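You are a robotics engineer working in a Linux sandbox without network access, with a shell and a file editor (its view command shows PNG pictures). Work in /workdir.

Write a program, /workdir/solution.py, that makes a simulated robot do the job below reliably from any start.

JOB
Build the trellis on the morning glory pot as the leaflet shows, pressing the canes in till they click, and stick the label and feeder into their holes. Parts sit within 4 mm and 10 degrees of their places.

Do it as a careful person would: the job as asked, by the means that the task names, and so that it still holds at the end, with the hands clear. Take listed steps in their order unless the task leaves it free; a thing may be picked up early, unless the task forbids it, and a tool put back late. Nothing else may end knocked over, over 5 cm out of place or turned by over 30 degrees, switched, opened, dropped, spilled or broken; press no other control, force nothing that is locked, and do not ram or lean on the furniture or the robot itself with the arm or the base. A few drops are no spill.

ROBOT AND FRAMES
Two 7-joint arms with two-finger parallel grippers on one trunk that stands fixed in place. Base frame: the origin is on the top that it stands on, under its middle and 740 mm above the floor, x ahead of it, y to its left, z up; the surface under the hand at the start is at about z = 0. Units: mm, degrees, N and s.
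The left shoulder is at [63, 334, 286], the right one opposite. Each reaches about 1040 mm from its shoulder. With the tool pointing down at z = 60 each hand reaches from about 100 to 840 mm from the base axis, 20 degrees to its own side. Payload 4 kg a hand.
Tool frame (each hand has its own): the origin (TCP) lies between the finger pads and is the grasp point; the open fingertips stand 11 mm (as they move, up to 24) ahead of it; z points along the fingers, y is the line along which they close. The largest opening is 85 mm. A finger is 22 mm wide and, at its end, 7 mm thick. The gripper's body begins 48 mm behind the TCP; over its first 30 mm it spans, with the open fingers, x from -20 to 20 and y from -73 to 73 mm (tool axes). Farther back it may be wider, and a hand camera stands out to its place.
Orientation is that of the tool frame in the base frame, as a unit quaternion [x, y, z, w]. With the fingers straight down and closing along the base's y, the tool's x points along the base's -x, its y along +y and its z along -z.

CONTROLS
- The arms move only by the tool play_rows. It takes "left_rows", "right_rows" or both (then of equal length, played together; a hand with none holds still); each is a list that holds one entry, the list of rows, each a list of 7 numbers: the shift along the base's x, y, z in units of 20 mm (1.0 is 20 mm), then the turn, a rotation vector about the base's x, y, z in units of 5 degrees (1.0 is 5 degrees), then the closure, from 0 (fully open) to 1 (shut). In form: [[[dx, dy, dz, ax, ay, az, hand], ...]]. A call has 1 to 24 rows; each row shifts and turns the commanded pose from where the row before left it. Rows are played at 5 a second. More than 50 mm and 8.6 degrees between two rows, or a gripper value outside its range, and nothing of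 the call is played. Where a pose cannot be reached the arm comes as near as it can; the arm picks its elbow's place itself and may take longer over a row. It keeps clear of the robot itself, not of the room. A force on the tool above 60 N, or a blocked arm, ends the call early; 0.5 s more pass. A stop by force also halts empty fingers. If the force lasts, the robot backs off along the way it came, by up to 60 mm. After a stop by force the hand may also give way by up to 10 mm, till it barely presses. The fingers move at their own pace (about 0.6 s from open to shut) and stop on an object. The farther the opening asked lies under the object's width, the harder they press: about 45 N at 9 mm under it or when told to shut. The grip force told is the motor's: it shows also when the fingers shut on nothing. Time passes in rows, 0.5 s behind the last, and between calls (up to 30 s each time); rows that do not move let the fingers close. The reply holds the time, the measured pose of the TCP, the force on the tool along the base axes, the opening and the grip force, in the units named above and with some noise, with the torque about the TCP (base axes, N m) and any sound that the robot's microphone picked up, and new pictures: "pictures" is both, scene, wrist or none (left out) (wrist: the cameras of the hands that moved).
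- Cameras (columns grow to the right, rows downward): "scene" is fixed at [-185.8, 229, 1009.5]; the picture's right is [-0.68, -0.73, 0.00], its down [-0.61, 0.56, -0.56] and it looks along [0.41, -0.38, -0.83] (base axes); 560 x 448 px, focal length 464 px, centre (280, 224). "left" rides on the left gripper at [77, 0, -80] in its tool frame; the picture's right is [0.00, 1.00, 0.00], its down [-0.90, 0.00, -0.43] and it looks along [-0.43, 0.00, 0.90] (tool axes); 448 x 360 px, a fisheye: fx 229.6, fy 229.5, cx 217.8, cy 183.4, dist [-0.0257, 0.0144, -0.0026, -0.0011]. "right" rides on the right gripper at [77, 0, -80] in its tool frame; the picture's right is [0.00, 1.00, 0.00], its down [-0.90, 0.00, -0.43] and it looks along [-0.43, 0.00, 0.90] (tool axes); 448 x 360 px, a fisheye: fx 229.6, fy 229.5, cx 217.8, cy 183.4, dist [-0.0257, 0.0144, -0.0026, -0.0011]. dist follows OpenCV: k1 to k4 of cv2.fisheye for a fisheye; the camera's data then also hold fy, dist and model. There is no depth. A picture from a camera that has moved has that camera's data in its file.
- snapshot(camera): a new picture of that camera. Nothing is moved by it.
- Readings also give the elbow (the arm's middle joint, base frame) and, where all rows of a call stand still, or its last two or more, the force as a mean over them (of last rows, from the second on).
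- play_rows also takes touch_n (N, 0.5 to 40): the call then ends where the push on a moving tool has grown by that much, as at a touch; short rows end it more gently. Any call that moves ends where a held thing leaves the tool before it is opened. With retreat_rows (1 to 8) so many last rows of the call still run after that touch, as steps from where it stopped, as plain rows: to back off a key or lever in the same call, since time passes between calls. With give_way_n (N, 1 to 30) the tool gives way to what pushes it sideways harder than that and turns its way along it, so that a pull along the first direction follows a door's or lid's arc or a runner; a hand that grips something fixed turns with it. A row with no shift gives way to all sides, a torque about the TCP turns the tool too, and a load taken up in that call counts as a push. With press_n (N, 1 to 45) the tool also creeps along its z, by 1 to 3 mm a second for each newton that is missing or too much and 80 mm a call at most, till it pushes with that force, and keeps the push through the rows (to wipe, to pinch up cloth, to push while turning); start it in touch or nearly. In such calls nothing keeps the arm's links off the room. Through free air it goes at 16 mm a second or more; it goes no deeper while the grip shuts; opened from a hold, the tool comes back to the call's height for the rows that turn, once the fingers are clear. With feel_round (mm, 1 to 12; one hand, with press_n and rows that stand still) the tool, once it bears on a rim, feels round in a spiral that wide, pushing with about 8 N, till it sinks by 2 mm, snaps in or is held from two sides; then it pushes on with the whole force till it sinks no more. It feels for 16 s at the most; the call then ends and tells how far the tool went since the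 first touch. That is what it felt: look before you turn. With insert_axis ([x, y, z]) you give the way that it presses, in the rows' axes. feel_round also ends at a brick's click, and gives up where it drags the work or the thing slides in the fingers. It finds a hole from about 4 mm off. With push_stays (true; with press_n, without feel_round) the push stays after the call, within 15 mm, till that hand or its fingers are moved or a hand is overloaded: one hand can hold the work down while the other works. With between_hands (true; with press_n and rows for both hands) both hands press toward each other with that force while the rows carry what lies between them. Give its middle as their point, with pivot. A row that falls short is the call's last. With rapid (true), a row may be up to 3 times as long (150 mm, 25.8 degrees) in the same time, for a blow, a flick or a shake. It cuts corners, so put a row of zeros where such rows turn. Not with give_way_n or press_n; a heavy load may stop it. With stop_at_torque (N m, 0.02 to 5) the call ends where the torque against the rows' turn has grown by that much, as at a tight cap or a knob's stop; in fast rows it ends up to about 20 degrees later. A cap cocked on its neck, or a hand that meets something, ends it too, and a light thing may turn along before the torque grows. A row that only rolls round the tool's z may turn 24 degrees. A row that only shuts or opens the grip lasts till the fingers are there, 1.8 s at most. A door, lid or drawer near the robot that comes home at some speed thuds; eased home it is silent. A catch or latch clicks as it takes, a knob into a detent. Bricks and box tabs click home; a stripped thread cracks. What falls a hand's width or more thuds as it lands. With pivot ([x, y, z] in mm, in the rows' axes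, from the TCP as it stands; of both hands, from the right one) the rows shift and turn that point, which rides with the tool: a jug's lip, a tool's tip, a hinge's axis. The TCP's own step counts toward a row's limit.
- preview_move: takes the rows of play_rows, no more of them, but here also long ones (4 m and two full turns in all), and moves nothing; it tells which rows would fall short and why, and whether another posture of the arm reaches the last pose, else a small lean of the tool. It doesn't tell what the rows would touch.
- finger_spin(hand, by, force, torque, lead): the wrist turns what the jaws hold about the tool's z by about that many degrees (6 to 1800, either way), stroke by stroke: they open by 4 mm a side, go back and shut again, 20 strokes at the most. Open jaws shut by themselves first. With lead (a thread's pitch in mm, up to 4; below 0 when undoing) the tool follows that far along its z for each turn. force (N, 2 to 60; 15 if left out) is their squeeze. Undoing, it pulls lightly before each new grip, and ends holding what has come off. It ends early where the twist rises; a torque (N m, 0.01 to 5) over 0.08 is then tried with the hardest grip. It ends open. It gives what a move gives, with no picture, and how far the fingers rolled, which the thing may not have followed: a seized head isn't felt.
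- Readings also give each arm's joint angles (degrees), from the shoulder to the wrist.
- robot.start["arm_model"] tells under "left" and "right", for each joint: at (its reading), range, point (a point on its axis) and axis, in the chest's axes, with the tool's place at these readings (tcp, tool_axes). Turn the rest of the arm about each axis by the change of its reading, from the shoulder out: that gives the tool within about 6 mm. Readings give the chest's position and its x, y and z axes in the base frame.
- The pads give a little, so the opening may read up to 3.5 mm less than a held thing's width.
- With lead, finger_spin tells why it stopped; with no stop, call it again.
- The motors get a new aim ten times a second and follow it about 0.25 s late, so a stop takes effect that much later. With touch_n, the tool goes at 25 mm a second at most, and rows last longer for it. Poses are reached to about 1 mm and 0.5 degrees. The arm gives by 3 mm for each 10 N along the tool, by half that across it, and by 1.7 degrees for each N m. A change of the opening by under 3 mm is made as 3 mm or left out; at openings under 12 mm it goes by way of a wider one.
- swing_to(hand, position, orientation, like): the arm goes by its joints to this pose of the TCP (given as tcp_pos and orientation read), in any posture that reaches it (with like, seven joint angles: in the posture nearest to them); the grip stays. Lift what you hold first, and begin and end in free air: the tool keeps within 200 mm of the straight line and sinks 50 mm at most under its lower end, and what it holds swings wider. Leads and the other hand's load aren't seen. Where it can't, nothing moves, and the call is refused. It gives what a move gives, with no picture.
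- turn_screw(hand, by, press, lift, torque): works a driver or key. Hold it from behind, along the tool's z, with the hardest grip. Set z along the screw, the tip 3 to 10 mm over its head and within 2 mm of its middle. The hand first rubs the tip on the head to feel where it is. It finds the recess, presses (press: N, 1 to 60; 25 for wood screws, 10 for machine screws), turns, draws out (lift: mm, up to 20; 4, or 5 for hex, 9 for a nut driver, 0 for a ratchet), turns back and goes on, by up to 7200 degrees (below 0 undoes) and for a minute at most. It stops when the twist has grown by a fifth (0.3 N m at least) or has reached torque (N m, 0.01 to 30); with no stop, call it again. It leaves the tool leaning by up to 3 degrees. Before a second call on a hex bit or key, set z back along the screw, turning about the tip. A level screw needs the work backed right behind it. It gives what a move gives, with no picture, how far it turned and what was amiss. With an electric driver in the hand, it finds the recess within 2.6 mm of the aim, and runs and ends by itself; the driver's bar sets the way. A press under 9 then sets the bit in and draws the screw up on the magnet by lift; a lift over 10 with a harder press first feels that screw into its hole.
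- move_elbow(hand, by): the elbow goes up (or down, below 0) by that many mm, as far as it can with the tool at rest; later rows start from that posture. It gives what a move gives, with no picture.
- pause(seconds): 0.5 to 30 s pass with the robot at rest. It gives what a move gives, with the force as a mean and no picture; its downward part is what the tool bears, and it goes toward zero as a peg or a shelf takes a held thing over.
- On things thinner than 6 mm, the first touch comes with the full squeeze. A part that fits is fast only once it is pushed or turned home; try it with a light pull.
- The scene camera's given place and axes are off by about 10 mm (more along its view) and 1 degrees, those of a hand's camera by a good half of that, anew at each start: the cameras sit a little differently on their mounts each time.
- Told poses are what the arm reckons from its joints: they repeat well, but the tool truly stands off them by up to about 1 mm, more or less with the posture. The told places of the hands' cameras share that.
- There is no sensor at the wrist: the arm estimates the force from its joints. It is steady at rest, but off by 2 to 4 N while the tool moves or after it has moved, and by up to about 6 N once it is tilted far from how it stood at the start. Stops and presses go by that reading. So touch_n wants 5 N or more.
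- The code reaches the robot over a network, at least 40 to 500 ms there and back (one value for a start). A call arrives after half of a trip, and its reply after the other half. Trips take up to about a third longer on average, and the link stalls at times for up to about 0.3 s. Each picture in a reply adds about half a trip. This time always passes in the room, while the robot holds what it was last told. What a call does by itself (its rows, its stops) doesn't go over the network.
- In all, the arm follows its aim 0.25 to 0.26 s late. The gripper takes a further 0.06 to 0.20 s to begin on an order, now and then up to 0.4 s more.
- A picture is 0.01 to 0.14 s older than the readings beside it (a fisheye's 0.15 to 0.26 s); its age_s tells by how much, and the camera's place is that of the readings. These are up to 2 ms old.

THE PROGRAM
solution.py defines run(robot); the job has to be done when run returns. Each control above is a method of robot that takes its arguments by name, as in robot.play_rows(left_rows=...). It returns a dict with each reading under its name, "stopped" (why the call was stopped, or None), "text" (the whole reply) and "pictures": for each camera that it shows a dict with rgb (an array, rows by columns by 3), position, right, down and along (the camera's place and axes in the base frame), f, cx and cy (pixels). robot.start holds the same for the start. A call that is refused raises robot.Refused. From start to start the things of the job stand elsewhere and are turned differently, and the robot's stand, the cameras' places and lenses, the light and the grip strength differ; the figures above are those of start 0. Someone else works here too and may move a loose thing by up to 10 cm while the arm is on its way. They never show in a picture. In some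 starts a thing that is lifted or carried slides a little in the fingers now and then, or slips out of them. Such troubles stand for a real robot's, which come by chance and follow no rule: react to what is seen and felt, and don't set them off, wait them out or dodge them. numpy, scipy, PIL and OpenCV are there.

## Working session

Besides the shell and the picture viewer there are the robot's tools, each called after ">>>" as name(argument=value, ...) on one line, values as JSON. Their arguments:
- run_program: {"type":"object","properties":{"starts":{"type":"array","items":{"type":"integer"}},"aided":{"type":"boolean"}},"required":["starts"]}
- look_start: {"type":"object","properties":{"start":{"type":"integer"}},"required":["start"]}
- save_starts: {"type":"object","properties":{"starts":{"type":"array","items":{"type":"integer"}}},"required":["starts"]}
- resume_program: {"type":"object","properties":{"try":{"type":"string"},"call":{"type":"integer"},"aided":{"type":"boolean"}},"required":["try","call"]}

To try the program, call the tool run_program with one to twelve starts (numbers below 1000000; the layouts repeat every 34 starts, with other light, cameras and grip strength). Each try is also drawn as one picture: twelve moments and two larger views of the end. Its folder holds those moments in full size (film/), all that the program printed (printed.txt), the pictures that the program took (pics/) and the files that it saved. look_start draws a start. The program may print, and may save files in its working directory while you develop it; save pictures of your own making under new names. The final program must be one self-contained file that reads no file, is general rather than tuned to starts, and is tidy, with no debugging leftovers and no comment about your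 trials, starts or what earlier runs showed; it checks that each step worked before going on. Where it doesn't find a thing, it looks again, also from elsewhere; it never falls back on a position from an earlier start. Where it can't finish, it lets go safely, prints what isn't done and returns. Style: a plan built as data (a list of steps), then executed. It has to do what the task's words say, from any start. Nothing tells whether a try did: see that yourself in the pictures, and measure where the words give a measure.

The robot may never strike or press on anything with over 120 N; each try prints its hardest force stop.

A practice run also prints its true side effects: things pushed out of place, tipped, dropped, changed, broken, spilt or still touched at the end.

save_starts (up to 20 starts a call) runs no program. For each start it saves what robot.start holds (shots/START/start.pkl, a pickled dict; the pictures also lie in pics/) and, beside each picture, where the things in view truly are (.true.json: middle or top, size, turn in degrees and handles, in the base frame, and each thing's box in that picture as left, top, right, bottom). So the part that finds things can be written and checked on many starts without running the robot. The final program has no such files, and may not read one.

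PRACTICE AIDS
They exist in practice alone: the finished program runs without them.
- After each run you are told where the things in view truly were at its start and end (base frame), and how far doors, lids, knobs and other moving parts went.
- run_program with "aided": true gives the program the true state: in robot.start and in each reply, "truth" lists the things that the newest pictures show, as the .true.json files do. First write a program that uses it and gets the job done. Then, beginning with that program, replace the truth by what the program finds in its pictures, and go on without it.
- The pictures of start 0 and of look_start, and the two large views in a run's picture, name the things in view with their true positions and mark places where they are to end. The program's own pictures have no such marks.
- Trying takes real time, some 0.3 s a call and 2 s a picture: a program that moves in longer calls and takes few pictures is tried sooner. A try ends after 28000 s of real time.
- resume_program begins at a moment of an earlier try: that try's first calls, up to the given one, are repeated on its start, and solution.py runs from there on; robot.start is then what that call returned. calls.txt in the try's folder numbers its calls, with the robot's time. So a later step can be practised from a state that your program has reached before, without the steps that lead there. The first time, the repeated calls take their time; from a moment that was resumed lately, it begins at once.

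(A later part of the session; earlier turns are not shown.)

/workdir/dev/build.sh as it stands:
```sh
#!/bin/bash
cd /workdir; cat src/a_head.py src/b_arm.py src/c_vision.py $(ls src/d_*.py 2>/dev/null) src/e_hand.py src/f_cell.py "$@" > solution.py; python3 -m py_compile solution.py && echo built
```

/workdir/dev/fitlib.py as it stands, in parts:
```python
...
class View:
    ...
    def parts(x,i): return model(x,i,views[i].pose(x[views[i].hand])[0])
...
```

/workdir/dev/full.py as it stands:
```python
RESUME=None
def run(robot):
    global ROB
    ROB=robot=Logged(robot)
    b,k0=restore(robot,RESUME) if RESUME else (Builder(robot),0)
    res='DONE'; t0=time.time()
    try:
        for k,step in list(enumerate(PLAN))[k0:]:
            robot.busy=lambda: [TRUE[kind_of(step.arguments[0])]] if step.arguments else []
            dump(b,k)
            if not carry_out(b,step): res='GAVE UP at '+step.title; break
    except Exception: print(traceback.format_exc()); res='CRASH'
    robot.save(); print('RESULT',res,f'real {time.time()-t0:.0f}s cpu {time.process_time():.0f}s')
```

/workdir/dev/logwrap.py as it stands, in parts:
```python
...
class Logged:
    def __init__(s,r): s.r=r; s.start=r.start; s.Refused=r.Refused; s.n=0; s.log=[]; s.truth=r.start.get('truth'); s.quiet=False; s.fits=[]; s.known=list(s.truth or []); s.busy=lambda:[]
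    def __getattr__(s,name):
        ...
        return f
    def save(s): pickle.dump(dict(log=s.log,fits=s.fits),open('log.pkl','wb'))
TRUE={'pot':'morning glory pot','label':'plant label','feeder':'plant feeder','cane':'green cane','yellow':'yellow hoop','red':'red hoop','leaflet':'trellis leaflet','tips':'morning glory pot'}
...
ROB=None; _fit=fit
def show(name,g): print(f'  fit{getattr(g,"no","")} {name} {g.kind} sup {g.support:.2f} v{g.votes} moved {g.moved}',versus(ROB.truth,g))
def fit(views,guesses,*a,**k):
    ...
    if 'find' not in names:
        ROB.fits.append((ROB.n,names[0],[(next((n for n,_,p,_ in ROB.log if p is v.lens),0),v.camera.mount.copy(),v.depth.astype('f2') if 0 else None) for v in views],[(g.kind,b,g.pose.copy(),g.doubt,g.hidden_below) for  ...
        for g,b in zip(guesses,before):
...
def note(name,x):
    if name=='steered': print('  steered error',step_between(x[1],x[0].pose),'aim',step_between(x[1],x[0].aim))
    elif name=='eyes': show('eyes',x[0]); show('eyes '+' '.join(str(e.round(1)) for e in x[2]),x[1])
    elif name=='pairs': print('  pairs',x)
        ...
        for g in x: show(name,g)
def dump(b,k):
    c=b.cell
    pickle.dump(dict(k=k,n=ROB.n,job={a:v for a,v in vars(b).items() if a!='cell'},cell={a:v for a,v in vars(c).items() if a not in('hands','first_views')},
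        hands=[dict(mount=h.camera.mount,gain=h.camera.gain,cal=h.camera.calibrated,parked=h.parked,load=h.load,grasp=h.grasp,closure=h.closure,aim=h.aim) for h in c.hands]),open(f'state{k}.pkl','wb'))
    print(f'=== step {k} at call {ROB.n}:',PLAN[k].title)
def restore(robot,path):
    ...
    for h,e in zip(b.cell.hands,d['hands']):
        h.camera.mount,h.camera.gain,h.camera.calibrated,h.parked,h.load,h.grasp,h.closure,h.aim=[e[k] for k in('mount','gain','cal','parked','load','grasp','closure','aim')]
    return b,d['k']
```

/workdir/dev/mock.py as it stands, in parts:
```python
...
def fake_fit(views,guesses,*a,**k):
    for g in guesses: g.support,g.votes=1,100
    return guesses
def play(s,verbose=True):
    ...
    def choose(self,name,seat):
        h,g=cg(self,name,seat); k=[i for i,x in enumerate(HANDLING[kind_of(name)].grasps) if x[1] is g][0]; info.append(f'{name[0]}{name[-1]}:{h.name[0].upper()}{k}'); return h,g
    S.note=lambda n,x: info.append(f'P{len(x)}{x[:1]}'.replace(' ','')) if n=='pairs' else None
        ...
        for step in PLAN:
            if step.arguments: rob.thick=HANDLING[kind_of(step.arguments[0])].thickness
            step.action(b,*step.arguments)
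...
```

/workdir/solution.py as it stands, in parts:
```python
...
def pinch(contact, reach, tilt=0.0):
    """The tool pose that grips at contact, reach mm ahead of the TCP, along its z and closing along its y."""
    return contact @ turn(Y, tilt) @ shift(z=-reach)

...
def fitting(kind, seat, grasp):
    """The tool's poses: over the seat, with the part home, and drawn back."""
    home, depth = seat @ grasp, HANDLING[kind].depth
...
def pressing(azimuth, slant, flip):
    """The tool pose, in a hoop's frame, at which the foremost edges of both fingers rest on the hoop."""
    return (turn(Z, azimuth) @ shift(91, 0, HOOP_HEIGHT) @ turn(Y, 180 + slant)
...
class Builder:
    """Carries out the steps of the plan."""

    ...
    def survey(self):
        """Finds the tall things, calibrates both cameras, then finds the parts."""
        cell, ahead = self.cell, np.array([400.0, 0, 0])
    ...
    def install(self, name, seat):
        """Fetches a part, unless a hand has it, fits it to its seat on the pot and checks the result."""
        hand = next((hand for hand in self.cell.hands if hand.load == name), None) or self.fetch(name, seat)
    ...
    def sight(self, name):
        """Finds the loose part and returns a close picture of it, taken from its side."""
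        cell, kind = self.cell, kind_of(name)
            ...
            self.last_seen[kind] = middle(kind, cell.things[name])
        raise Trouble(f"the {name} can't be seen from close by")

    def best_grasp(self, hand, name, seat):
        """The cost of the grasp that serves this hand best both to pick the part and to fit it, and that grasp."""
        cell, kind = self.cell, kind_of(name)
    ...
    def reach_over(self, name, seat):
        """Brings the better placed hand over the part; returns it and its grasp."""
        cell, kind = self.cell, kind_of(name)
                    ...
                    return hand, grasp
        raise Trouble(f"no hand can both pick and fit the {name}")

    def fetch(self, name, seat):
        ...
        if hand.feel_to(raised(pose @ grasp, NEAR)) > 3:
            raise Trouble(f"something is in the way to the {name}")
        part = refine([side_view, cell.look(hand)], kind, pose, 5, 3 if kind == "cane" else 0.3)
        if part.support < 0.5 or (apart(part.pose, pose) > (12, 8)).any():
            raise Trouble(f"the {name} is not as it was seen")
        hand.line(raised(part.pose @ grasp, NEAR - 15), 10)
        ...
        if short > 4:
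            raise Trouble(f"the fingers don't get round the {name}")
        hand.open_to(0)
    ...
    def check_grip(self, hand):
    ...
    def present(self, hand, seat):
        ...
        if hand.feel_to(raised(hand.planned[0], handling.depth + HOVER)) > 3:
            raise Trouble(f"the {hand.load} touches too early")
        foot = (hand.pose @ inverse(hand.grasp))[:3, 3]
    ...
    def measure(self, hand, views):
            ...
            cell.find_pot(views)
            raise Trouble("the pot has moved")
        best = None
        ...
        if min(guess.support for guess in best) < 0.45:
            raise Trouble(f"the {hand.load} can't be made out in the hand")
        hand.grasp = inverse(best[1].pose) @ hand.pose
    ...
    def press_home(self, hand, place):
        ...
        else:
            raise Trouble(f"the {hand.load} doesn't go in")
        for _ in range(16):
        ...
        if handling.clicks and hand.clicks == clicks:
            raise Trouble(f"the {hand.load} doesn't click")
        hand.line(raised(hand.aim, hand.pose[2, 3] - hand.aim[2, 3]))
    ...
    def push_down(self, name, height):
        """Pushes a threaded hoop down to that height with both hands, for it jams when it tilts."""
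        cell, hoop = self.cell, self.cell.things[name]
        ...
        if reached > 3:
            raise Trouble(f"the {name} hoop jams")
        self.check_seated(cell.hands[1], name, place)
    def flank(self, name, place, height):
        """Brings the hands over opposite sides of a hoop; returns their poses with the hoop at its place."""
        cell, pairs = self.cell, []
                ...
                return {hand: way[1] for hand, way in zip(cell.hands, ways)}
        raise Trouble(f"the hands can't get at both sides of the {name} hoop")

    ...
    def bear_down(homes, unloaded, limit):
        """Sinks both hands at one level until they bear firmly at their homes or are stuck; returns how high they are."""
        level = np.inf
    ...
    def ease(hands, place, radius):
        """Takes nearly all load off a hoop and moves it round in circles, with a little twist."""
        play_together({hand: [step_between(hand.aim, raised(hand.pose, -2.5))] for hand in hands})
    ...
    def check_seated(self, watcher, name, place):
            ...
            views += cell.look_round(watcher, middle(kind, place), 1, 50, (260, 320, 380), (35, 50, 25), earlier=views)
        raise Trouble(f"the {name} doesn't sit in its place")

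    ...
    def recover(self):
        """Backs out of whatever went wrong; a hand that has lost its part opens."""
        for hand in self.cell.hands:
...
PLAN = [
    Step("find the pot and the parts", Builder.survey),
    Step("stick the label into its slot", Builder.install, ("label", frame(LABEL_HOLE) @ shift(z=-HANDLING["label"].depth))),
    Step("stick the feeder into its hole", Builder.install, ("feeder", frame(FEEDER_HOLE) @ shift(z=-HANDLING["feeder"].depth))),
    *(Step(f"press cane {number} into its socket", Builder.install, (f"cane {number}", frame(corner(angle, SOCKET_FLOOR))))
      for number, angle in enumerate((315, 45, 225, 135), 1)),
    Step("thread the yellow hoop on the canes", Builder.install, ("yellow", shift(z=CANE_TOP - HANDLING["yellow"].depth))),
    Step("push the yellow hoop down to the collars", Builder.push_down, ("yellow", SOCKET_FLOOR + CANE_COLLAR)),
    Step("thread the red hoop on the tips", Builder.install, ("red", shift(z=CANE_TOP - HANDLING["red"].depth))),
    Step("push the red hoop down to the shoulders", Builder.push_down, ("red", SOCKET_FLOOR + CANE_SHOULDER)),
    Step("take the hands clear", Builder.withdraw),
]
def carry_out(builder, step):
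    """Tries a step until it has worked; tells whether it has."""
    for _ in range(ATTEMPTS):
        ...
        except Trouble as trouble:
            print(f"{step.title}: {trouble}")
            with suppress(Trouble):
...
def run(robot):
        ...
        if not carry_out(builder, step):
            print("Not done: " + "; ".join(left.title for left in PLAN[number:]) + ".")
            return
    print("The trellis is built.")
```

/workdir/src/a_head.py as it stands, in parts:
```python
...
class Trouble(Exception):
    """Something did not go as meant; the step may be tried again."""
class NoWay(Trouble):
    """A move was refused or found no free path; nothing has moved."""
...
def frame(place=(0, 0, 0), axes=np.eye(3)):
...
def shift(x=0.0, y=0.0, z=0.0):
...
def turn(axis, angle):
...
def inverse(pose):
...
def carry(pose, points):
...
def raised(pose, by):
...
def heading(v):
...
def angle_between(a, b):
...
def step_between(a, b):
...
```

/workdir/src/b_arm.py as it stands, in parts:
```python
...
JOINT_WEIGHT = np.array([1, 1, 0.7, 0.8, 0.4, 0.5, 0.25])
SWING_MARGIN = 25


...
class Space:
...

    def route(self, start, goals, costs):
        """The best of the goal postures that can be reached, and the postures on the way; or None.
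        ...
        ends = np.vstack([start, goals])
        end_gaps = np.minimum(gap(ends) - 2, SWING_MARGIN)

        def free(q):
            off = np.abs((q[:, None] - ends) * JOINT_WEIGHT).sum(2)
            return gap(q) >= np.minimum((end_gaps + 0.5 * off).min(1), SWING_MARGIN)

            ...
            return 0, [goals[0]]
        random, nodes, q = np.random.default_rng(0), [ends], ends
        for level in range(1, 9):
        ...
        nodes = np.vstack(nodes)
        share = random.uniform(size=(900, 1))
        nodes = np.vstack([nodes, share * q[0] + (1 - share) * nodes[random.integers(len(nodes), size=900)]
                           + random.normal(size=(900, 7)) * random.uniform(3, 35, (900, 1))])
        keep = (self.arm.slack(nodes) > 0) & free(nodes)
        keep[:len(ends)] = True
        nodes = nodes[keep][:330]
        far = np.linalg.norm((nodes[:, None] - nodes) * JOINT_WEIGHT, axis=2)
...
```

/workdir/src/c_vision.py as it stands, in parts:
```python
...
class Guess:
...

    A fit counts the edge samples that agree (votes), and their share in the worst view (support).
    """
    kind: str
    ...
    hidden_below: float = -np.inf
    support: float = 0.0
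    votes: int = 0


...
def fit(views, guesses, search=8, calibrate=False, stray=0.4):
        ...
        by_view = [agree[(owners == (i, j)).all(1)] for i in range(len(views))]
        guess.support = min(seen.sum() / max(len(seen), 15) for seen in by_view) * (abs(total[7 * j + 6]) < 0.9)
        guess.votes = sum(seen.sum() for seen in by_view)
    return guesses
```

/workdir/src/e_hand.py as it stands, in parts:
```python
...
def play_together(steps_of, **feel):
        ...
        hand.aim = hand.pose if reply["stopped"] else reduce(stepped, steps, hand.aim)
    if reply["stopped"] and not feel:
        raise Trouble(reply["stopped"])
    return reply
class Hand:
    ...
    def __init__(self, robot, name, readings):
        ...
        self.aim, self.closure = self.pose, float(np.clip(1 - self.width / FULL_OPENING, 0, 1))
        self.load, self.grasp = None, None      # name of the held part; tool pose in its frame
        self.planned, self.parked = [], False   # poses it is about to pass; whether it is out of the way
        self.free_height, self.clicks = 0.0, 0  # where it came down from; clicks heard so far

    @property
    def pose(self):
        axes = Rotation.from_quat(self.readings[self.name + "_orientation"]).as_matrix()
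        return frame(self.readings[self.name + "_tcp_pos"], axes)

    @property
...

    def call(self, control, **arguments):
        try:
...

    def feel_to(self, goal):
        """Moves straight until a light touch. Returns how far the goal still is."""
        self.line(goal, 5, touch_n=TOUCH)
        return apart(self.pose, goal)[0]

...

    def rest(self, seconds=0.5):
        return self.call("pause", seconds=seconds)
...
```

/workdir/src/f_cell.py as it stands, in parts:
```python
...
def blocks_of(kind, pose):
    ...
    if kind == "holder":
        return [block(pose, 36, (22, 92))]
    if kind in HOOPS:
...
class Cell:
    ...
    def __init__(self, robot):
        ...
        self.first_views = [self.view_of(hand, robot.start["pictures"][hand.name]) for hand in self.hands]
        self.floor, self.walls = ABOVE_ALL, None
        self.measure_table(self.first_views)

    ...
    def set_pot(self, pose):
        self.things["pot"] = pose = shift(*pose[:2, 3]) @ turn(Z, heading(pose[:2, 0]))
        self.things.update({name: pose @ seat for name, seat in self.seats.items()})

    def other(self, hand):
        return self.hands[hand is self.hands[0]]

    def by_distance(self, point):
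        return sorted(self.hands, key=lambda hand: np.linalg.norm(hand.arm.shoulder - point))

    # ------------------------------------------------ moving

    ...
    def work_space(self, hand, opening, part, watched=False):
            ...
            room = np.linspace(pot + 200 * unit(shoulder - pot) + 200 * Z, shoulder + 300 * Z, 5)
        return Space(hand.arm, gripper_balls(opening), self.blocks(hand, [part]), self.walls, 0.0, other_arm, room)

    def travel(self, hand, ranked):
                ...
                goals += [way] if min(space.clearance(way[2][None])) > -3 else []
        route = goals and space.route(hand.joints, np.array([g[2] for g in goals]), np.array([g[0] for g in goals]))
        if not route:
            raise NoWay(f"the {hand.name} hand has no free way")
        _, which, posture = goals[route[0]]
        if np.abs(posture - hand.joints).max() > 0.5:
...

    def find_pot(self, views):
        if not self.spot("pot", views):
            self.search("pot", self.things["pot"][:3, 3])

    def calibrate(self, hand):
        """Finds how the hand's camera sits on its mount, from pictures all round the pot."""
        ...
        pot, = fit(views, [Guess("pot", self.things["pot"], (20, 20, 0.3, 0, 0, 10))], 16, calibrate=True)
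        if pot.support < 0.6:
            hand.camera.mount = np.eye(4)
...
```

```bash
cd /workdir; python3 - <<'E'
def sub(path,a,b,n=1):
    s=open(path).read(); assert s.count(a)==n,(path,a,s.count(a)); open(path,'w').write(s.replace(a,b))
# --- planner
b='src/b_arm.py'
sub(b,'SWING_MARGIN = 25\n','SWING_MARGINS = (25, 25, 18, 12, 12)    # room left round a swing; less if no way is found\nRANDOM = np.random.default_rng(0)\n')
sub(b,'def route(self, start, goals, costs):','def route(self, start, goals, costs, margin):')
sub(b,'end_gaps = np.minimum(gap(ends) - 2, SWING_MARGIN)','end_gaps = np.minimum(gap(ends) - 2, margin)')
sub(b,'.min(1), SWING_MARGIN)','.min(1), margin)')
sub(b,'random, nodes, q = np.random.default_rng(0), [ends], ends','nodes, q = [ends], ends')
sub(b,'''        share = random.uniform(size=(900, 1))
        nodes = np.vstack([nodes, share * q[0] + (1 - share) * nodes[random.integers(len(nodes), size=900)]
                           + random.normal(size=(900, 7)) * random.uniform(3, 35, (900, 1))])
''','''        share = RANDOM.uniform(size=(900, 1))
        nodes = np.vstack([nodes, start + RANDOM.normal(size=(60, 7)) * 6 / JOINT_WEIGHT,
                           share * q[0] + (1 - share) * nodes[RANDOM.integers(len(nodes), size=900)]
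                           + RANDOM.normal(size=(900, 7)) * RANDOM.uniform(3, 35, (900, 1))])
''')
sub(b,'nodes = nodes[keep][:330]','nodes = nodes[keep][:360]')
f='src/f_cell.py'
sub(f,'''        route = goals and space.route(hand.joints, np.array([g[2] for g in goals]), np.array([g[0] for g in goals]))
        if not route:
            raise NoWay(f"the {hand.name} hand has no free way")
''','''        postures, costs = np.array([goal[2] for goal in goals]), np.array([goal[0] for goal in goals])
        route = next(filter(None, (goals and space.route(hand.joints, postures, costs, margin) for margin in SWING_MARGINS)), None)
        if route is None:
            raise NoWay(f"the {hand.name} hand has no free way")
''')
sub(f,'return [block(pose, 36, (22, 92))]','return [block(pose, 36, (22, 60))]')
sub(f,'self.walls, 0.0, other_arm, room)','self.walls, -2.0, other_arm, room)')
sub(f,'''    def find_pot(self, views):
        if not self.spot("pot", views):
            self.search("pot", self.things["pot"][:3, 3])

''','')
sub(f,'if pot.support < 0.6:','if min(pot.shares) < 0.6:')
sub(f,'''        self.floor, self.walls = ABOVE_ALL, None
''','''        self.floor, self.walls, self.pot_astray = ABOVE_ALL, None, False
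''')
sub(f,'''        self.things.update({name: pose @ seat for name, seat in self.seats.items()})
''','''        self.things.update({name: pose @ seat for name, seat in self.seats.items()})
        self.pot_astray = False

    def set_holder(self):
        """The block that holds label and feeder lies between them."""
        label, feeder = self.things["label"], self.things["feeder"]
        if label[2, 2] > 0.9 and abs(apart(label, feeder)[0] - 62) < 10:
            self.things["holder"] = frame((label + feeder)[:3, 3] / 2, label[:3, :3])
''')
# --- vision
c='src/c_vision.py'
sub(c,'''    A fit counts the edge samples that agree (votes), and their share in the worst view (support).
''','''    A fit counts the edge samples that agree (votes), and their share in each view, the best first.
''')
sub(c,'''    support: float = 0.0
    votes: int = 0
''','''    shares: tuple = (0.0,)
    votes: int = 0

    @property
    def support(self):
        """The share that two views reach, if there are two."""
        return self.shares[:2][-1]
''')
sub(c,'''        guess.support = min(seen.sum() / max(len(seen), 15) for seen in by_view) * (abs(total[7 * j + 6]) < 0.9)
''','''        true_to_size = abs(total[7 * j + 6]) < 0.9
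        guess.shares = sorted((true_to_size * seen.sum() / max(len(seen), 15) for seen in by_view), reverse=True)
''')
# --- hand
e='src/e_hand.py'
sub(e,'''    if reply["stopped"] and not feel:
''','''    if reply["stopped"] and (not feel or "left the tool" in reply["stopped"]):
''')
sub(e,'''        self.load, self.grasp = None, None      # name of the held part; tool pose in its frame
''','''        self.load, self.grasp = None, None      # name of the held part; tool pose in its frame
        self.span, self.source = 0.0, None      # the part's width between the fingers; where it was taken from
''')
sub(e,'''    def feel_to(self, goal):
        """Moves straight until a light touch. Returns how far the goal still is."""
        self.line(goal, 5, touch_n=TOUCH)
''','''    def feel_to(self, goal, pace=5.0):
        """Moves straight until a light touch. Returns how far the goal still is."""
        self.line(goal, pace, touch_n=TOUCH)
''')
sub(e,'''    def call(self, control''','''    @property
    def holds(self):
        return max(self.span - 3.5, 1.2) < self.width < self.span + 4

    def call(self, control''')
sub(e,'''    def rest(self''','''    def check_grip(self):
        if not self.holds:
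            raise Trouble(f"the {self.load} is not between the fingers")

    def rest(self''')
E
cat > src/g_job.py <<'E'
# ---------------------------------------------------------------- how each part is handled

GATE, HOVER, LIFT, NEAR = 50.0, 18.0, 120.0, 50.0   # heights above the mouth (two) and above the grasp (two)
ROOM_TO_PICK, ROOM_TO_RELEASE, PRESS_OPENING, ATTEMPTS = 20.0, 12.0, 40.0, 10
PECKS = [np.zeros(3)] + [1.7 * direction(azimuth, 0) for azimuth in (0, 120, 240, 60, 180, 300)]   # where to feel for a hole
PRESS_ROUNDS = ((0, 24), (1.5, 24), (2.5, 32), (3.5, 40))   # circle that eases a stuck hoop, force on each hand


@dataclass(frozen=True)
class Handling:
    grasps: dict        # for each width between the fingers: (cost, tool pose in the part's frame)
    turns: list         # (cost, angle) by which the fitted part may be turned
    depth: float        # how far it travels from first meeting its place
    push: float = 0.0   # force that takes it home
    clicks: bool = False


def pinch(contact, reach, tilt=0.0):
    """The tool pose that grips at contact, reach mm ahead of the TCP, along its z and closing along its y."""
    return contact @ turn(Y, tilt) @ shift(z=-reach)


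DOWN = turn(Y, 180)
LABEL_FACES = [(0.3 * abs(tilt), pinch(shift(z=LABEL_LENGTH - 10) @ turn(Z, yaw) @ DOWN, 14, tilt))
               for yaw in (90, 270) for tilt in range(-45, 46, 15)]
LABEL_EDGES = [(150 + 0.5 * tilt, pinch(shift(-2, 0, 76), 21.5, -90 - tilt) @ shift(-11) @ turn(Z, flip))
               for flip in (0, 180) for tilt in range(0, 61, 15)]
FEEDER_GRASPS = [(0.3 * abs(tilt) + reach - 10, pinch(shift(z=FEEDER_LENGTH - 16) @ turn(Z, yaw) @ DOWN, reach, tilt))
                 for yaw in range(0, 360, 30) for slant, reach in ((0, 10), (25, 10), (50, 10), (55, 18), (90, 15))
                 for tilt in {slant, -slant}]
CANE_GRASPS = [(0.4 * (abs(tilt) + abs(height - 196)) + 0.6 * abs(roll),
                pinch(shift(z=height) @ turn(Z, roll) @ turn(Y, -90) @ turn(Z, flip), 18, tilt))
               for height in (196, 180, 160) for flip in (0, 180) for tilt in (0, 20, -20, 40, -40) for roll in (0, 20, -20)]
HOOP_GRASPS = [(abs(tilt), pinch(frame(corner(a + off, 6)) @ turn(Z, a + off + flip) @ DOWN, 24.5 if tilt else 20, tilt))
               for a in CORNERS for off in (38, 45, 52) for flip in (90, 270) for tilt in (0, 25, -25)]
QUARTERS, ANY_TURN = [(0, a) for a in range(0, 360, 90)], [(0, a) for a in range(0, 360, 15)]

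HANDLING = {
    "label": Handling({3: LABEL_FACES, 50: LABEL_EDGES}, [(0, 0), (30, 180)], 30, push=12),
    "feeder": Handling({22: FEEDER_GRASPS}, ANY_TURN, 30, push=12),
    "cane": Handling({10: CANE_GRASPS}, ANY_TURN, RIM_TOP - SOCKET_FLOOR, 40, clicks=True),
    "yellow": Handling({6: HOOP_GRASPS}, QUARTERS, 17),
    "red": Handling({6: HOOP_GRASPS}, QUARTERS, 8),
}

# Ways in which a part may have slid between the pads, in the tool frame; the likeliest first.
SLIDES = [shift(x, 0, 15 + z) @ turn(Y, tilt) @ shift(z=-15)
          for x, z in ((0, 0), (10, 0), (-10, 0), (0, 8)) for tilt in (0, 4, -4, 8, -8, 12, -12, 17, -17, 25, -25)]


def picking(pose, grasp):
    return [raised(pose @ grasp, LIFT), pose @ grasp]


def fitting(kind, seat, grasp):
    """The tool's poses: over the seat, with the part home, and drawn back."""
    home, depth = seat @ grasp, HANDLING[kind].depth
    return [raised(home, depth + GATE), home, home @ shift(z=-70)]


def fitting_options(kind, seat, grasp):
    return [(cost, fitting(kind, seat @ turn(Z, angle), grasp)) for cost, angle in HANDLING[kind].turns]


def pressing(azimuth, slant, flip):
    """The tool pose, in a hoop's frame, at which the foremost edges of both fingers rest on the hoop."""
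    return (turn(Z, azimuth) @ shift(91, 0, HOOP_HEIGHT) @ turn(Y, 180 + slant)
            @ shift(11 * np.sign(slant), 0, -22.5) @ turn(Z, flip))


# ---------------------------------------------------------------- the job

class Builder:
    """Carries out the steps of the plan."""

    def __init__(self, robot):
        self.cell, self.last_seen = Cell(robot), {}

    def survey(self):
        """Finds the tall things, calibrates both cameras, then finds the parts."""
        cell, ahead = self.cell, np.array([400.0, 0, 0])
        views = list(cell.first_views)
        for name in ("pot", "leaflet"):
            if name not in cell.things and not cell.spot(name, views):
                cell.search(name, ahead)
        cell.floor = ABOVE_SMALL_PARTS
        for hand in reversed(cell.by_distance(cell.things["pot"][:3, 3])):
            if not hand.camera.calibrated:
                views += cell.calibrate(hand)
        cell.measure_table(cell.first_views)
        cell.spot("leaflet", cell.first_views)
        for kind in HANDLING:
            if not cell.spot(kind, cell.first_views) and not cell.spot(kind, views[2:]):
                cell.search(kind, cell.things["pot"][:3, 3])
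            self.last_seen[kind] = middle(kind, cell.things[kind])
        del cell.things["cane"]
        cell.set_holder()
        cell.floor = ABOVE_FLAT_PARTS

    def install(self, name, seat):
        """Fetches a part, unless a hand has it, fits it to its seat on the pot and checks the result."""
        hand = next((hand for hand in self.cell.hands if hand.load == name), None) or self.fetch(name, seat)
        seat = self.present(hand, seat)
        (self.thread if name in HOOPS else self.press_home)(hand, seat)
        self.let_go(hand)
        if name not in HOOPS:
            self.check_seated(self.cell.other(hand), name, seat)

    # ------------------------------------------------ fetching

    def sight(self, name):
        """Finds the loose part and returns a close picture of it, taken from its side."""
        cell, kind = self.cell, kind_of(name)
        for _ in range(3):
            target = self.last_seen[kind]
            face = cell.things[name][:3, 0] if kind == "label" and name in cell.things else None
            for hand in cell.by_distance(target):
                try:
                    cell.park(cell.other(hand))
                    view = cell.look_at(hand, target, (270, 320, 380) if kind in HOOPS + ("cane",) else (200, 250, 320),
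                                        (55, 45, 68, 80), [target + 10 * Z], seen=name,
                                        dislike=lambda way: 0 if face is None else 80 * (1 - abs(way @ face)))
                except Trouble:
                    continue
                if cell.spot(name, [view], fallen=True):
                    self.last_seen[kind] = middle(kind, cell.things[name])
                    if kind == "label" and cell.spot("feeder", [view]):
                        cell.set_holder()
                    return view
                break
            cell.things.pop(name, None)
            cell.search(name, target, fallen=True)
            self.last_seen[kind] = middle(kind, cell.things[name])
        raise Trouble(f"the {name} can't be seen from close by")

    def best_grasp(self, hand, name, seat, span):
        """The cost of the grasp that serves this hand best both to pick the part and to fit it, and that grasp."""
        cell, kind = self.cell, kind_of(name)
        grasps, picks, best = HANDLING[kind].grasps[span], {}, (np.inf, None)
        options = [(cost, picking(cell.things[name], grasp)) for cost, grasp in grasps]
        for cost, which, _ in cell.work_space(hand, span + ROOM_TO_PICK, name).rank(options, hand.joints):
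            picks.setdefault(which, cost)
        space = cell.work_space(hand, span + ROOM_TO_RELEASE, name, True)
        for which, cost in list(picks.items())[:24]:
            grasp = grasps[which][1]
            fits = cost < best[0] and space.rank(fitting_options(kind, cell.things["pot"] @ seat, grasp), hand.joints, 2)
            if fits and cost + fits[0][0] < best[0]:
                best = cost + fits[0][0], grasp
        return best

    def reach_over(self, name, seat):
        """Brings the better placed hand over the part; returns it and its grasp."""
        cell = self.cell
        choices = [(*self.best_grasp(hand, name, seat, span), hand, span)
                   for hand in cell.hands for span in HANDLING[kind_of(name)].grasps]
        for _, grasp, hand, span in sorted(choices, key=lambda choice: choice[0]):
            if grasp is not None:
                with suppress(NoWay):
                    cell.park(cell.other(hand))
                    hand.open_to(span + ROOM_TO_PICK)
                    way = [(0, picking(cell.things[name], grasp))]
                    cell.travel(hand, cell.work_space(hand, span + ROOM_TO_PICK, name).rank(way, hand.joints))
                    hand.span = span
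                    return hand, grasp
        raise Trouble(f"no hand can both pick and fit the {name}")

    def fetch(self, name, seat):
        cell, kind = self.cell, kind_of(name)
        side_view, pose = self.sight(name), cell.things[name]
        hand, grasp = self.reach_over(name, seat)
        if hand.feel_to(raised(pose @ grasp, NEAR)) > 3:
            raise Trouble(f"something is in the way to the {name}")
        part = refine([side_view, cell.look(hand)], kind, pose, 5, 3 if kind == "cane" else 0.3)
        if part.support < 0.4 or (apart(part.pose, pose) > (12, 8)).any():
            raise Trouble(f"the {name} is not as it was seen")
        hand.line(raised(part.pose @ grasp, NEAR - 15), 10)
        if hand.feel_to(part.pose @ grasp) > 4:
            raise Trouble(f"the fingers don't get round the {name}")
        hand.open_to(0)
        hand.load, hand.grasp, hand.source = name, inverse(part.pose) @ hand.pose, part.pose
        hand.check_grip()
        hand.line(raised(hand.aim, 40), 8)
        hand.line(raised(hand.aim, LIFT - 40))
        hand.check_grip()
        return hand

    # ------------------------------------------------ fitting

    def home(self, hand, seat, height=0.0):
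        """The tool's pose with its part that high above the seat."""
        return raised(self.cell.things["pot"] @ seat @ hand.grasp, height)

    def present(self, hand, seat):
        """Holds the part over its seat and measures both with the other hand; returns the seat, turned to suit."""
        cell, kind = self.cell, kind_of(hand.load)
        handling, watcher = HANDLING[kind], cell.other(hand)
        cell.park(watcher)
        options = fitting_options(kind, cell.things["pot"] @ seat, hand.grasp)
        which = cell.travel(hand, cell.work_space(hand, hand.span + ROOM_TO_RELEASE, hand.load, True).rank(options, hand.joints, 2))
        hand.check_grip()
        seat, hand.planned = seat @ turn(Z, handling.turns[which][1]), options[which][1][1:]
        if kind not in HOOPS and hand.feel_to(self.home(hand, seat, handling.depth + HOVER)) > 3:
            raise Trouble(f"the {hand.load} touches too early")
        mouth = carry(cell.things["pot"] @ seat, handling.depth * Z)
        watcher.open_to(FULL_OPENING)
        if kind in HOOPS:
            views = cell.look_round(watcher, mouth + 10 * Z, 2, 55, (230, 270, 320, 380), (35, 25, 50, 20))
        else:
            views = cell.look_round(watcher, mouth + 28 * Z, 2, 65, (170, 210, 260, 320), (35, 25, 50), [mouth + 21 * Z, mouth + 58 * Z])
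        hand.check_grip()
        if hand.pose[2, 2] < -0.7:
            views.append(cell.look(hand))
        pot, = fit(views, [Guess("pot", cell.things["pot"], (15, 15, 1, 0, 0, 8))], stray=1.5)
        if pot.support > 0.5:
            cell.set_pot(pot.pose)
        if self.measure(hand, views).support < 0.4:
            cell.pot_astray = not cell.spot("pot", views)
            raise Trouble("the pot has moved")
        self.check_course(hand, seat)
        return seat

    def measure(self, hand, views):
        """Finds how the part really sits in the hand, as against the pot. Returns the fit of the pot."""
        pot, kind, fits = self.cell.things["pot"], kind_of(hand.load), []
        for slide in SLIDES:
            base = Guess("tips", pot, (4, 4, 1, 0, 0, 2)) if kind in HOOPS else Guess("pot", pot, (4, 4, 1, 0, 0, 2))
            part = Guess(kind, hand.pose @ slide @ inverse(hand.grasp), (8, 8, 8, 5, 5, 4 if kind in HOOPS + ("label",) else 0))
            fits.append(fit(views, [base, part], 6, stray=1.0))
            if part.support > 0.75 or (kind in HOOPS and part.shares[0] > 0.85):
                break
        base, part = max(fits, key=lambda pair: pair[1].votes)
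        note("measure", (base, part))
        if (part.shares[0] if kind in HOOPS else part.support) < 0.5:
            raise Trouble(f"the {hand.load} can't be made out in the hand")
        hand.grasp = inverse((pot @ inverse(base.pose) if base.shares[0] > 0.4 else np.eye(4)) @ part.pose) @ hand.pose
        return base

    def check_course(self, hand, seat):
        if (apart(self.home(hand, seat), hand.planned[0]) > (20, 6)).any():
            raise Trouble(f"the {hand.load} has slid in the fingers, or the pot has shifted")

    def press_home(self, hand, seat):
        """Lowers a stake or cane into its hole, feeling for it if need be, and presses it home."""
        handling, clicks = HANDLING[kind_of(hand.load)], hand.clicks
        for aside in PECKS:
            mouth = frame(aside) @ self.home(hand, seat, handling.depth)
            hand.line(raised(mouth, HOVER - 6), 6)
            hand.steer(raised(mouth, 4), 3)
            hand.rest()
            unloaded, bottom = hand.force[2], raised(hand.aim, -handling.depth - 7)
            if hand.feel_to(raised(hand.aim, -14), 1.5) < 3 and (hand.feel_to(bottom) < 9 or hand.clicks > clicks):
                break
            hand.line(raised(hand.aim, mouth[2, 3] + 6 - hand.aim[2, 3]), 6)
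        else:
            raise Trouble(f"the {hand.load} doesn't go in")
        for _ in range(16):
            if hand.force[2] - unloaded > handling.push or hand.clicks > clicks:
                break
            hand.line(raised(hand.aim, -2), 1)
        if handling.clicks and hand.clicks == clicks:
            raise Trouble(f"the {hand.load} doesn't click")
        hand.line(raised(hand.aim, hand.pose[2, 3] - hand.aim[2, 3]))

    def thread(self, hand, seat):
        """Lowers a hoop's eyes over the tips of the canes, looking again after each stage."""
        cell, depth = self.cell, HANDLING[hand.load].depth
        hand.line(self.home(hand, seat, depth + GATE - 8), 6)
        for height in (HOVER, 6):
            hand.steer(self.home(hand, seat, depth + height), 3)
            self.measure(hand, list(map(cell.look, cell.hands)))
            self.check_course(hand, seat)
        hand.steer(self.home(hand, seat, depth + 3), 3)
        hand.feel_to(raised(hand.aim, -depth - 3), 2)
        self.measure(hand, list(map(cell.look, cell.hands)))
        eyes = carry(inverse(cell.things["pot"]) @ hand.pose @ inverse(hand.grasp), [corner(a, 0) for a in CORNERS])
        aside, above = np.linalg.norm(np.abs(eyes[:, :2]) - corner(45, 0)[:2], axis=1), eyes[:, 2] - CANE_TOP
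        note("eyes", (aside, above))
        if (aside + 1.5 * (above > 0)).max() > 4.5 or above.min() > 0 or above.max() > 12:
            raise Trouble(f"the {hand.load} hoop's eyes are not over the tips")

    def push_down(self, name, height):
        """Pushes a threaded hoop down to that height with both hands, for it jams when it tilts."""
        cell, hoop = self.cell, self.cell.things[name]
        place = shift(*cell.things["pot"][:2, 3], height) @ turn(Z, heading(hoop[:2, 0]))
        rise = max(carry(hoop, corner(a, 0))[2] for a in CORNERS) - height
        homes = self.flank(name, place, CANE_TOP + 15 - height)
        for hand, home in homes.items():
            hand.feel_to(raised(home, rise + 6))
        cell.hands[0].rest()
        unloaded = np.array([hand.force[2] for hand in homes])
        for radius, limit in PRESS_ROUNDS:
            if radius:
                self.ease(homes, place, radius)
            reached = self.bear_down(homes, unloaded, limit)
            if reached < 3:
                break
        play_together({hand: [np.eye(6)[2] * 10] * 4 for hand in homes}, touch_n=30)
        cell.things[name] = raised(place, max(reached, 0))
        if reached > 3:
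            raise Trouble(f"the {name} hoop jams")
        self.check_seated(cell.hands[1], name, inverse(cell.things["pot"]) @ place)

    def flank(self, name, place, height):
        """Brings the hands over opposite sides of a hoop; returns their poses with the hoop at its place."""
        cell, pairs = self.cell, []
        spaces = {hand: cell.work_space(hand, PRESS_OPENING, name) for hand in cell.hands}
        for side, off in itertools.product(range(0, 360, 90), (0, 15, -15)):
            ways = []
            for (hand, space), azimuth in zip(spaces.items(), (side + off, side + off + 180)):
                stances = [(0.15 * slant, place @ pressing(azimuth, slant, flip)) for slant in range(0, 76, 15) for flip in (0, 180)]
                ranked = space.rank([(cost, [raised(home, height), home]) for cost, home in stances], hand.joints, 2)
                ways.append([(cost, stances[which][1], q, hand.arm.balls(q[None], space.hand_balls)) for cost, which, q in ranked[:20]])
            gaps = [(ball_gap(*left[3], *right[3])[0], left, right) for left, right in itertools.product(*ways)]
            rated = [(abs(off) + left[0] + right[0] + max(50 - gap, 0), left, right) for gap, left, right in gaps if gap > 20]
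            pairs += sorted(rated, key=lambda pair: pair[0])[:1]
        note("pairs", [(round(p[0]), [round(angle_between(w[1][:3, 2], -Z)) for w in p[1:]]) for p in sorted(pairs, key=lambda pair: pair[0])])
        for _, *ways in sorted(pairs, key=lambda pair: pair[0]):
            with suppress(NoWay):
                cell.park(cell.hands[1])
                for hand, (cost, _, q, _) in zip(cell.hands, ways):
                    hand.open_to(PRESS_OPENING)
                    cell.travel(hand, [(cost, 0, q)])
                return {hand: way[1] for hand, way in zip(cell.hands, ways)}
        raise Trouble(f"the hands can't get at both sides of the {name} hoop")

    @staticmethod
    def bear_down(homes, unloaded, limit):
        """Sinks both hands at one level until they bear firmly at their homes or are stuck; returns how high they are."""
        level = np.inf
        for _ in range(90):
            before, level = level, np.mean([hand.pose[2, 3] - home[2, 3] for hand, home in homes.items()])
            pushes = [hand.force[2] for hand in homes] - unloaded
            note("bear", ([hand.pose[2, 3] - home[2, 3] for hand, home in homes.items()], pushes))
            if pushes.max() > limit or (level < 1 and before - level < 0.7 and pushes.min() > 10) or level < -6:
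                break
            drop = 8 if level > 10 and before - level > 1.5 else 3
            play_together({hand: [STEER_GAIN * step_between(hand.pose, raised(home, level - drop)) / 2] * 2
                           for hand, home in homes.items()})
        return level

    @staticmethod
    def ease(hands, place, radius):
        """Takes nearly all load off a hoop and moves it round in circles, with a little twist."""
        play_together({hand: [step_between(hand.aim, raised(hand.pose, -2.5))] for hand in hands})
        phases = np.linspace(0, 720, 24)
        sizes = radius * np.minimum(np.minimum(phases, phases[::-1]) / 90, 1)
        moves = [place @ frame(size * direction(phase, 0)) @ turn(Z, 0.3 * size * np.sin(np.radians(1.5 * phase))) @ inverse(place)
                 for phase, size in zip(phases, sizes)]
        play_together({hand: [step_between(a @ hand.aim, b @ hand.aim) for a, b in zip(moves, moves[1:])] for hand in hands})

    def let_go(self, hand):
        self.cell.things[hand.load] = hand.pose @ inverse(hand.grasp)
        hand.open_to(hand.span + ROOM_TO_RELEASE)
        hand.load, hand.planned, hand.free_height = None, [], 0.0
        hand.line(hand.aim @ shift(z=-70), 15)

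    def check_seated(self, watcher, name, seat):
        """Looks, if need be from several sides, whether the part stands in its seat."""
        cell, kind = self.cell, kind_of(name)
        views = [cell.look(watcher)]
        while True:
            place = cell.things["pot"] @ seat
            part, = fit(views[-1:], [Guess(kind, place, (1, 1, 8, 3, 3, 2), 0 if kind in HOOPS else RIM_TOP + 2)], 4)
            note("seated", [part])
            if part.support > 0.5 and (apart(part.pose, place) < (4, 8)).all():
                cell.seats[name] = seat
                return cell.set_pot(cell.things["pot"])
            if len(views) == 4:
                raise Trouble(f"the {name} doesn't sit in its place")
            cell.park(cell.other(watcher))
            views += cell.look_round(watcher, middle(kind, place), 1, 50, (260, 320, 380), (35, 50, 25), earlier=views)
            cell.spot("pot", views[-1:])

    # ------------------------------------------------ ending

    def recover(self):
        """Backs out of whatever went wrong; a hand that has lost its part opens."""
        cell = self.cell
        for hand in cell.hands:
            hand.planned = []
            hand.rest()
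            if hand.load and not hand.holds:
                cell.things.pop(hand.load, None)
                self.last_seen[kind_of(hand.load)] = (hand.pose @ inverse(hand.grasp))[:3, 3] * [1, 1, 0]
                hand.load = None
                hand.open_to(hand.span + ROOM_TO_PICK)
            if hand.free_height > hand.pose[2, 3] + 3:
                hand.line(raised(hand.aim, 4))
                hand.feel_to(raised(hand.aim, hand.free_height - hand.aim[2, 3]))
        if cell.pot_astray:
            cell.search("pot", cell.things["pot"][:3, 3])

    def put_back(self, hand):
        """Sets the held part down where it came from, or else on whatever lies below."""
        cell = self.cell
        with suppress(NoWay):
            cell.park(cell.other(hand))
            space = cell.work_space(hand, hand.span + ROOM_TO_RELEASE, hand.load)
            cell.travel(hand, space.rank([(0, [raised(hand.source @ hand.grasp, height) for height in (LIFT, NEAR)])], hand.joints))
        hand.feel_to(raised(hand.aim, -hand.aim[2, 3]))
        self.let_go(hand)

    def withdraw(self):
        for hand in self.cell.hands:
            if hand.load:
                self.put_back(hand)
        for hand in self.cell.hands:
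            self.cell.park(hand)


@dataclass(frozen=True)
class Step:
    title: str
    action: object
    arguments: tuple = ()


PLAN = [
    Step("find the pot and the parts", Builder.survey),
    Step("stick the label into its slot", Builder.install, ("label", frame(LABEL_HOLE) @ shift(z=-HANDLING["label"].depth))),
    Step("stick the feeder into its hole", Builder.install, ("feeder", frame(FEEDER_HOLE) @ shift(z=-HANDLING["feeder"].depth))),
    *(Step(f"press cane {number} into its socket", Builder.install, (f"cane {number}", frame(corner(angle, SOCKET_FLOOR))))
      for number, angle in enumerate((315, 45, 225, 135), 1)),
    Step("thread the yellow hoop on the canes", Builder.install, ("yellow", shift(z=CANE_TOP - HANDLING["yellow"].depth))),
    Step("push the yellow hoop down to the collars", Builder.push_down, ("yellow", SOCKET_FLOOR + CANE_COLLAR)),
    Step("thread the red hoop on the tips", Builder.install, ("red", shift(z=CANE_TOP - HANDLING["red"].depth))),
    Step("push the red hoop down to the shoulders", Builder.push_down, ("red", SOCKET_FLOOR + CANE_SHOULDER)),
    Step("take the hands clear", Builder.withdraw),
]


def carry_out(builder, step):
    """Tries a step until it has worked; tells whether it has."""
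    for _ in range(ATTEMPTS):
        try:
            step.action(builder, *step.arguments)
            return True
        except Trouble as trouble:
            print(f"{step.title}: {trouble}")
            with suppress(Trouble):
                builder.recover()
    return False


def run(robot):
    builder = Builder(robot)
    for number, step in enumerate(PLAN):
        if not carry_out(builder, step):
            carry_out(builder, PLAN[-1])
            print("Not done: " + "; ".join(left.title for left in PLAN[number:-1] or [step]) + ".")
            return
    print("The trellis is built.")
E
dev/build.sh src/g_job.py; sed -i 's/g.support,g.votes=1,100/g.shares,g.votes=[1],100/; s/if step.arguments: rob.thick=HANDLING\[kind_of(step.arguments\[0\])\].thickness/if step.arguments: rob.thick=list(HANDLING[kind_of(step.arguments[0])].grasps)[0]/; s/enumerate(HANDLING\[kind_of(name)\].grasps) if/enumerate(HANDLING[kind_of(name)].grasps[h.span]) if/' dev/mock.py; export OMP_NUM_THREADS=1 OPENBLAS_NUM_THREADS=1; cd dev; (python3 mock.py $(seq 0 2 33) > ../v/m0.txt 2>&1 &) ; timeout 570 python3 mock.py $(seq 1 2 33) > ../v/m1.txt 2>&1; cut -c1-110 ../v/m0.txt ../v/m1.txt
```

```text
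built
0 OK calls 568 sw 235 slack 2 64s 84/22 85/31 ll:R1 90/32 fr:R72 64/32 c1:R15 60/26 c2:L6 87/32 c3:R15 64/26 c
2 OK calls 522 sw 189 slack 9 58s 73/22 90/22 ll:L5 64/32 fr:R81 60/32 c1:R17 60/32 c2:L6 81/26 c3:R15 40/26 c
4 OK calls 515 sw 182 slack -0 47s 32/31 85/22 ll:R12 16/26 fr:R46 15/21 c1:R12 19/26 c2:R12 28/21 c3:R12 15/2
6 OK calls 518 sw 185 slack 11 55s 70/22 85/22 ll:L8 71/32 fr:R90 60/32 c1:R17 60/32 c2:L6 81/26 c3:R15 40/26 
8 OK calls 499 sw 166 slack 3 55s 84/22 84/22 ll:L8 72/32 fr:R91 60/32 c1:R18 71/26 c2:L6 64/32 c3:R18 71/21 c
10 OK calls 518 sw 185 slack 1 58s 82/22 85/22 ll:L5 55/32 fr:R37 60/32 c1:R18 76/21 c2:L6 76/32 c3:R18 64/26 
12 OK calls 559 sw 225 slack 2 64s 85/22 84/22 ll:L8 37/26 fr:L92 60/26 c1:R18 71/26 c2:L17 64/32 c3:L17 64/26
14 OK calls 508 sw 175 slack 4 57s 85/22 84/22 ll:L8 72/32 fr:R91 60/32 c1:R18 71/26 c2:L17 71/32 c3:R15 71/21
16 OK calls 548 sw 215 slack 2 65s 85/22 84/22 ll:L1 37/26 fr:L92 60/26 c1:R20 71/26 c2:L17 64/32 c3:R18 71/26
1 OK calls 520 sw 187 slack 0 62s 90/22 85/22 ll:L8 72/32 fr:L83 55/32 c1:R18 71/21 c2:L17 71/32 c3:R15 82/21 
3 OK calls 518 sw 185 slack 7 45s 32/31 80/22 ll:R5 28/26 fr:R2 15/21 c1:R12 19/26 c2:R12 28/21 c3:R18 12/26 c
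5 OK calls 513 sw 180 slack 1 60s 85/22 85/22 ll:L8 72/32 fr:R91 60/32 c1:R18 71/26 c2:L18 64/32 c3:R18 71/21 
7 OK calls 526 sw 193 slack 6 57s 70/22 85/22 ll:R8 40/32 fr:R90 60/32 c1:R45 71/26 c2:L15 81/32 c3:R15 64/21 
9 OK calls 535 sw 202 slack 0 53s 52/22 85/22 ll:R5 41/21 fr:R11 40/26 c1:R23 48/32 c2:L3 80/26 c3:R21 28/21 c
11 OK calls 552 sw 219 slack 2 62s 85/22 85/22 ll:L1 64/32 fr:L101 60/26 c1:R18 71/26 c2:L17 64/32 c3:R18 71/2
13 OK calls 549 sw 216 slack 3 54s 70/22 85/22 ll:L5 64/32 fr:R72 48/32 c1:L2 48/21 c2:L0 81/32 c3:R15 52/21 c
15 OK calls 516 sw 183 slack 1 58s 74/22 84/22 ll:L8 72/32 fr:R82 60/32 c1:R12 83/26 c2:L8 64/32 c3:R18 71/21 
17 OK calls 527 sw 194 slack 5 58s 78/22 85/22 ll:L8 64/32 fr:R81 60/32 c1:R21 60/32 c2:L6 81/26 c3:R15 64/21 
19 OK calls 497 sw 164 slack 4 58s 85/22 85/22 ll:L1 72/32 fr:R82 60/32 c1:R18 71/26 c2:L18 64/32 c3:R78 64/26
```

```bash
cd /workdir; python3 - <<'E'
def sub(path,a,b,n=1):
    s=open(path).read(); assert s.count(a)==n,(path,a,s.count(a)); open(path,'w').write(s.replace(a,b))
l='dev/logwrap.py'
sub(l,"sup {g.support:.2f} v{g.votes}","sup {'/'.join(f'{x:.2f}'[1:] if x<1 else '1' for x in g.shares)} v{g.votes}")
sub(l,"""    elif name=='eyes': show('eyes',x[0]); show('eyes '+' '.join(str(e.round(1)) for e in x[2]),x[1])""","""    elif name=='eyes': print('  eyes aside',x[0].round(1),'above',x[1].round(1))""")
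sub(l,"v.camera.mount.copy(),v.depth.astype('f2') if 0 else None)","v.camera.mount.copy(),v.camera.gain.copy())")
sub(l,"s.fits=[]; s.known","s.fits=[]; s.balls={}; s.known")
sub(l,"dict(log=s.log,fits=s.fits)","dict(log=s.log,fits=s.fits,balls=s.balls)")
sub(l,"def dump(b,k):\n    c=b.cell\n    pickle.dump(dict(k=k,n=ROB.n,","""_vi=View.__init__
def _view(s,picture,camera,balls):
    balls=list(balls); _vi(s,picture,camera,balls); ROB.balls[ROB.n]=(balls,camera.mount.copy(),camera.gain.copy())
View.__init__=_view
_rec=Builder.recover
def _recover(b):
    dump(b,ROB.k,f'trouble{ROB.n}'); _rec(b)
Builder.recover=_recover
def dump(b,k,fn=None):
    c=b.cell; ROB.k=k
    pickle.dump(dict(k=k,n=ROB.n,readings=c.hands[0].readings,""")
sub(l,"closure=h.closure,aim=h.aim) for h in c.hands]),open(f'state{k}.pkl','wb'))\n    print(f'=== step {k} at call {ROB.n}:',PLAN[k].title)",
 "closure=h.closure,aim=h.aim,span=h.span,source=h.source,planned=h.planned,free_height=h.free_height) for h in c.hands]),open(f'{fn}.pkl' if fn else f'state{k}.pkl','wb'))\n    print(f'--- {fn}' if fn else f'=== step {k} at call {ROB.n}: '+PLAN[k].title)")
sub(l,"""for k in('mount','gain','cal','parked','load','grasp','closure','aim')]
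""","""for k in('mount','gain','cal','parked','load','grasp','closure','aim')]
        vars(h).update({k:e[k] for k in('span','source','planned','free_height') if k in e})
""")
sub('dev/full.py',"res='GAVE UP at '+step.title; break","res='GAVE UP at '+step.title; carry_out(b,PLAN[-1]); break")
E
cat > dev/sum.sh <<'E'
#!/bin/sh
# compact summary of runs: troubles, slides, pecks
for d in "$@"; do echo "#### $d"; awk '
/^=== step/{st=$3; next}
/measure (label|feeder|cane|yellow|red)/{ s=$0; sub(/.*moved \[ */,"",s); sub(/\].*/,"",s); n=split(s,a," "); m=sqrt(a[1]^2+a[2]^2+a[3]^2); r=sqrt(a[4]^2+a[5]^2+a[6]^2); if(r>2||m>6) printf "  s%s slide %s %s %.0fmm %.0fdeg\n",st,$3,$5,m,r; next}
/stopped in row.*force on the tool changed/{t[st]++}
/MOVED/{ if(mv++<6) print "  s" st substr($0,1,110); next}
/left the tool|passed its limit|thud/{ s=$0; sub(/F\[.*w[0-9.]*\/[0-9.-]*/,"",s); print "  s" st substr(s,1,150); next}
/^  eyes/{print "  s" st $0; next}
/^[a-z].*: /{print "  s" st " " substr($0,index($0,": ")+2); next}
/^RESULT|^Traceback|Error/{print}
END{printf "  touches"; for(i=1;i<=10;i++) printf " %d",t[i]; print ""}' /workdir/runs/$d/printed.txt; done
E
chmod +x dev/sum.sh; cut -c1-60 v/m0.txt v/m1.txt | grep -vc OK; wc -l v/m0.txt v/m1.txt; pkill -f mock.py; dev/build.sh src/g_job.py dev/logwrap.py dev/full.py; dev/sum.sh 034_start1 034_start10
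```

```text
0
  10 v/m0.txt
  10 v/m1.txt
  20 total
built
#### 034_start1
  s1 slide label 0.57 33mm 24deg
  s2 slide feeder 0.46 7mm 3deg
  s4 the cane 2 doesn't go in
  s4 slide cane 0.91 8mm 2deg
  s5 the cane 3 is not between the fingers
  s7 slide yellow 0.81 5mm 3deg
RESULT DONE real 1720s cpu 96s
  touches 1 0 1 8 1 2 0 0 0 0
#### 034_start10
  s2 slide feeder 0.44 15mm 8deg
  s2 the feeder can't be made out in the hand
  s2 slide feeder 0.55 22mm 14deg
  s7 slide yellow 0.72 15mm 5deg
  s9 slide red 0.90 5mm 4deg
RESULT DONE real 1343s cpu 97s
  touches 1 0 2 6 1 1 0 0 0 0
```

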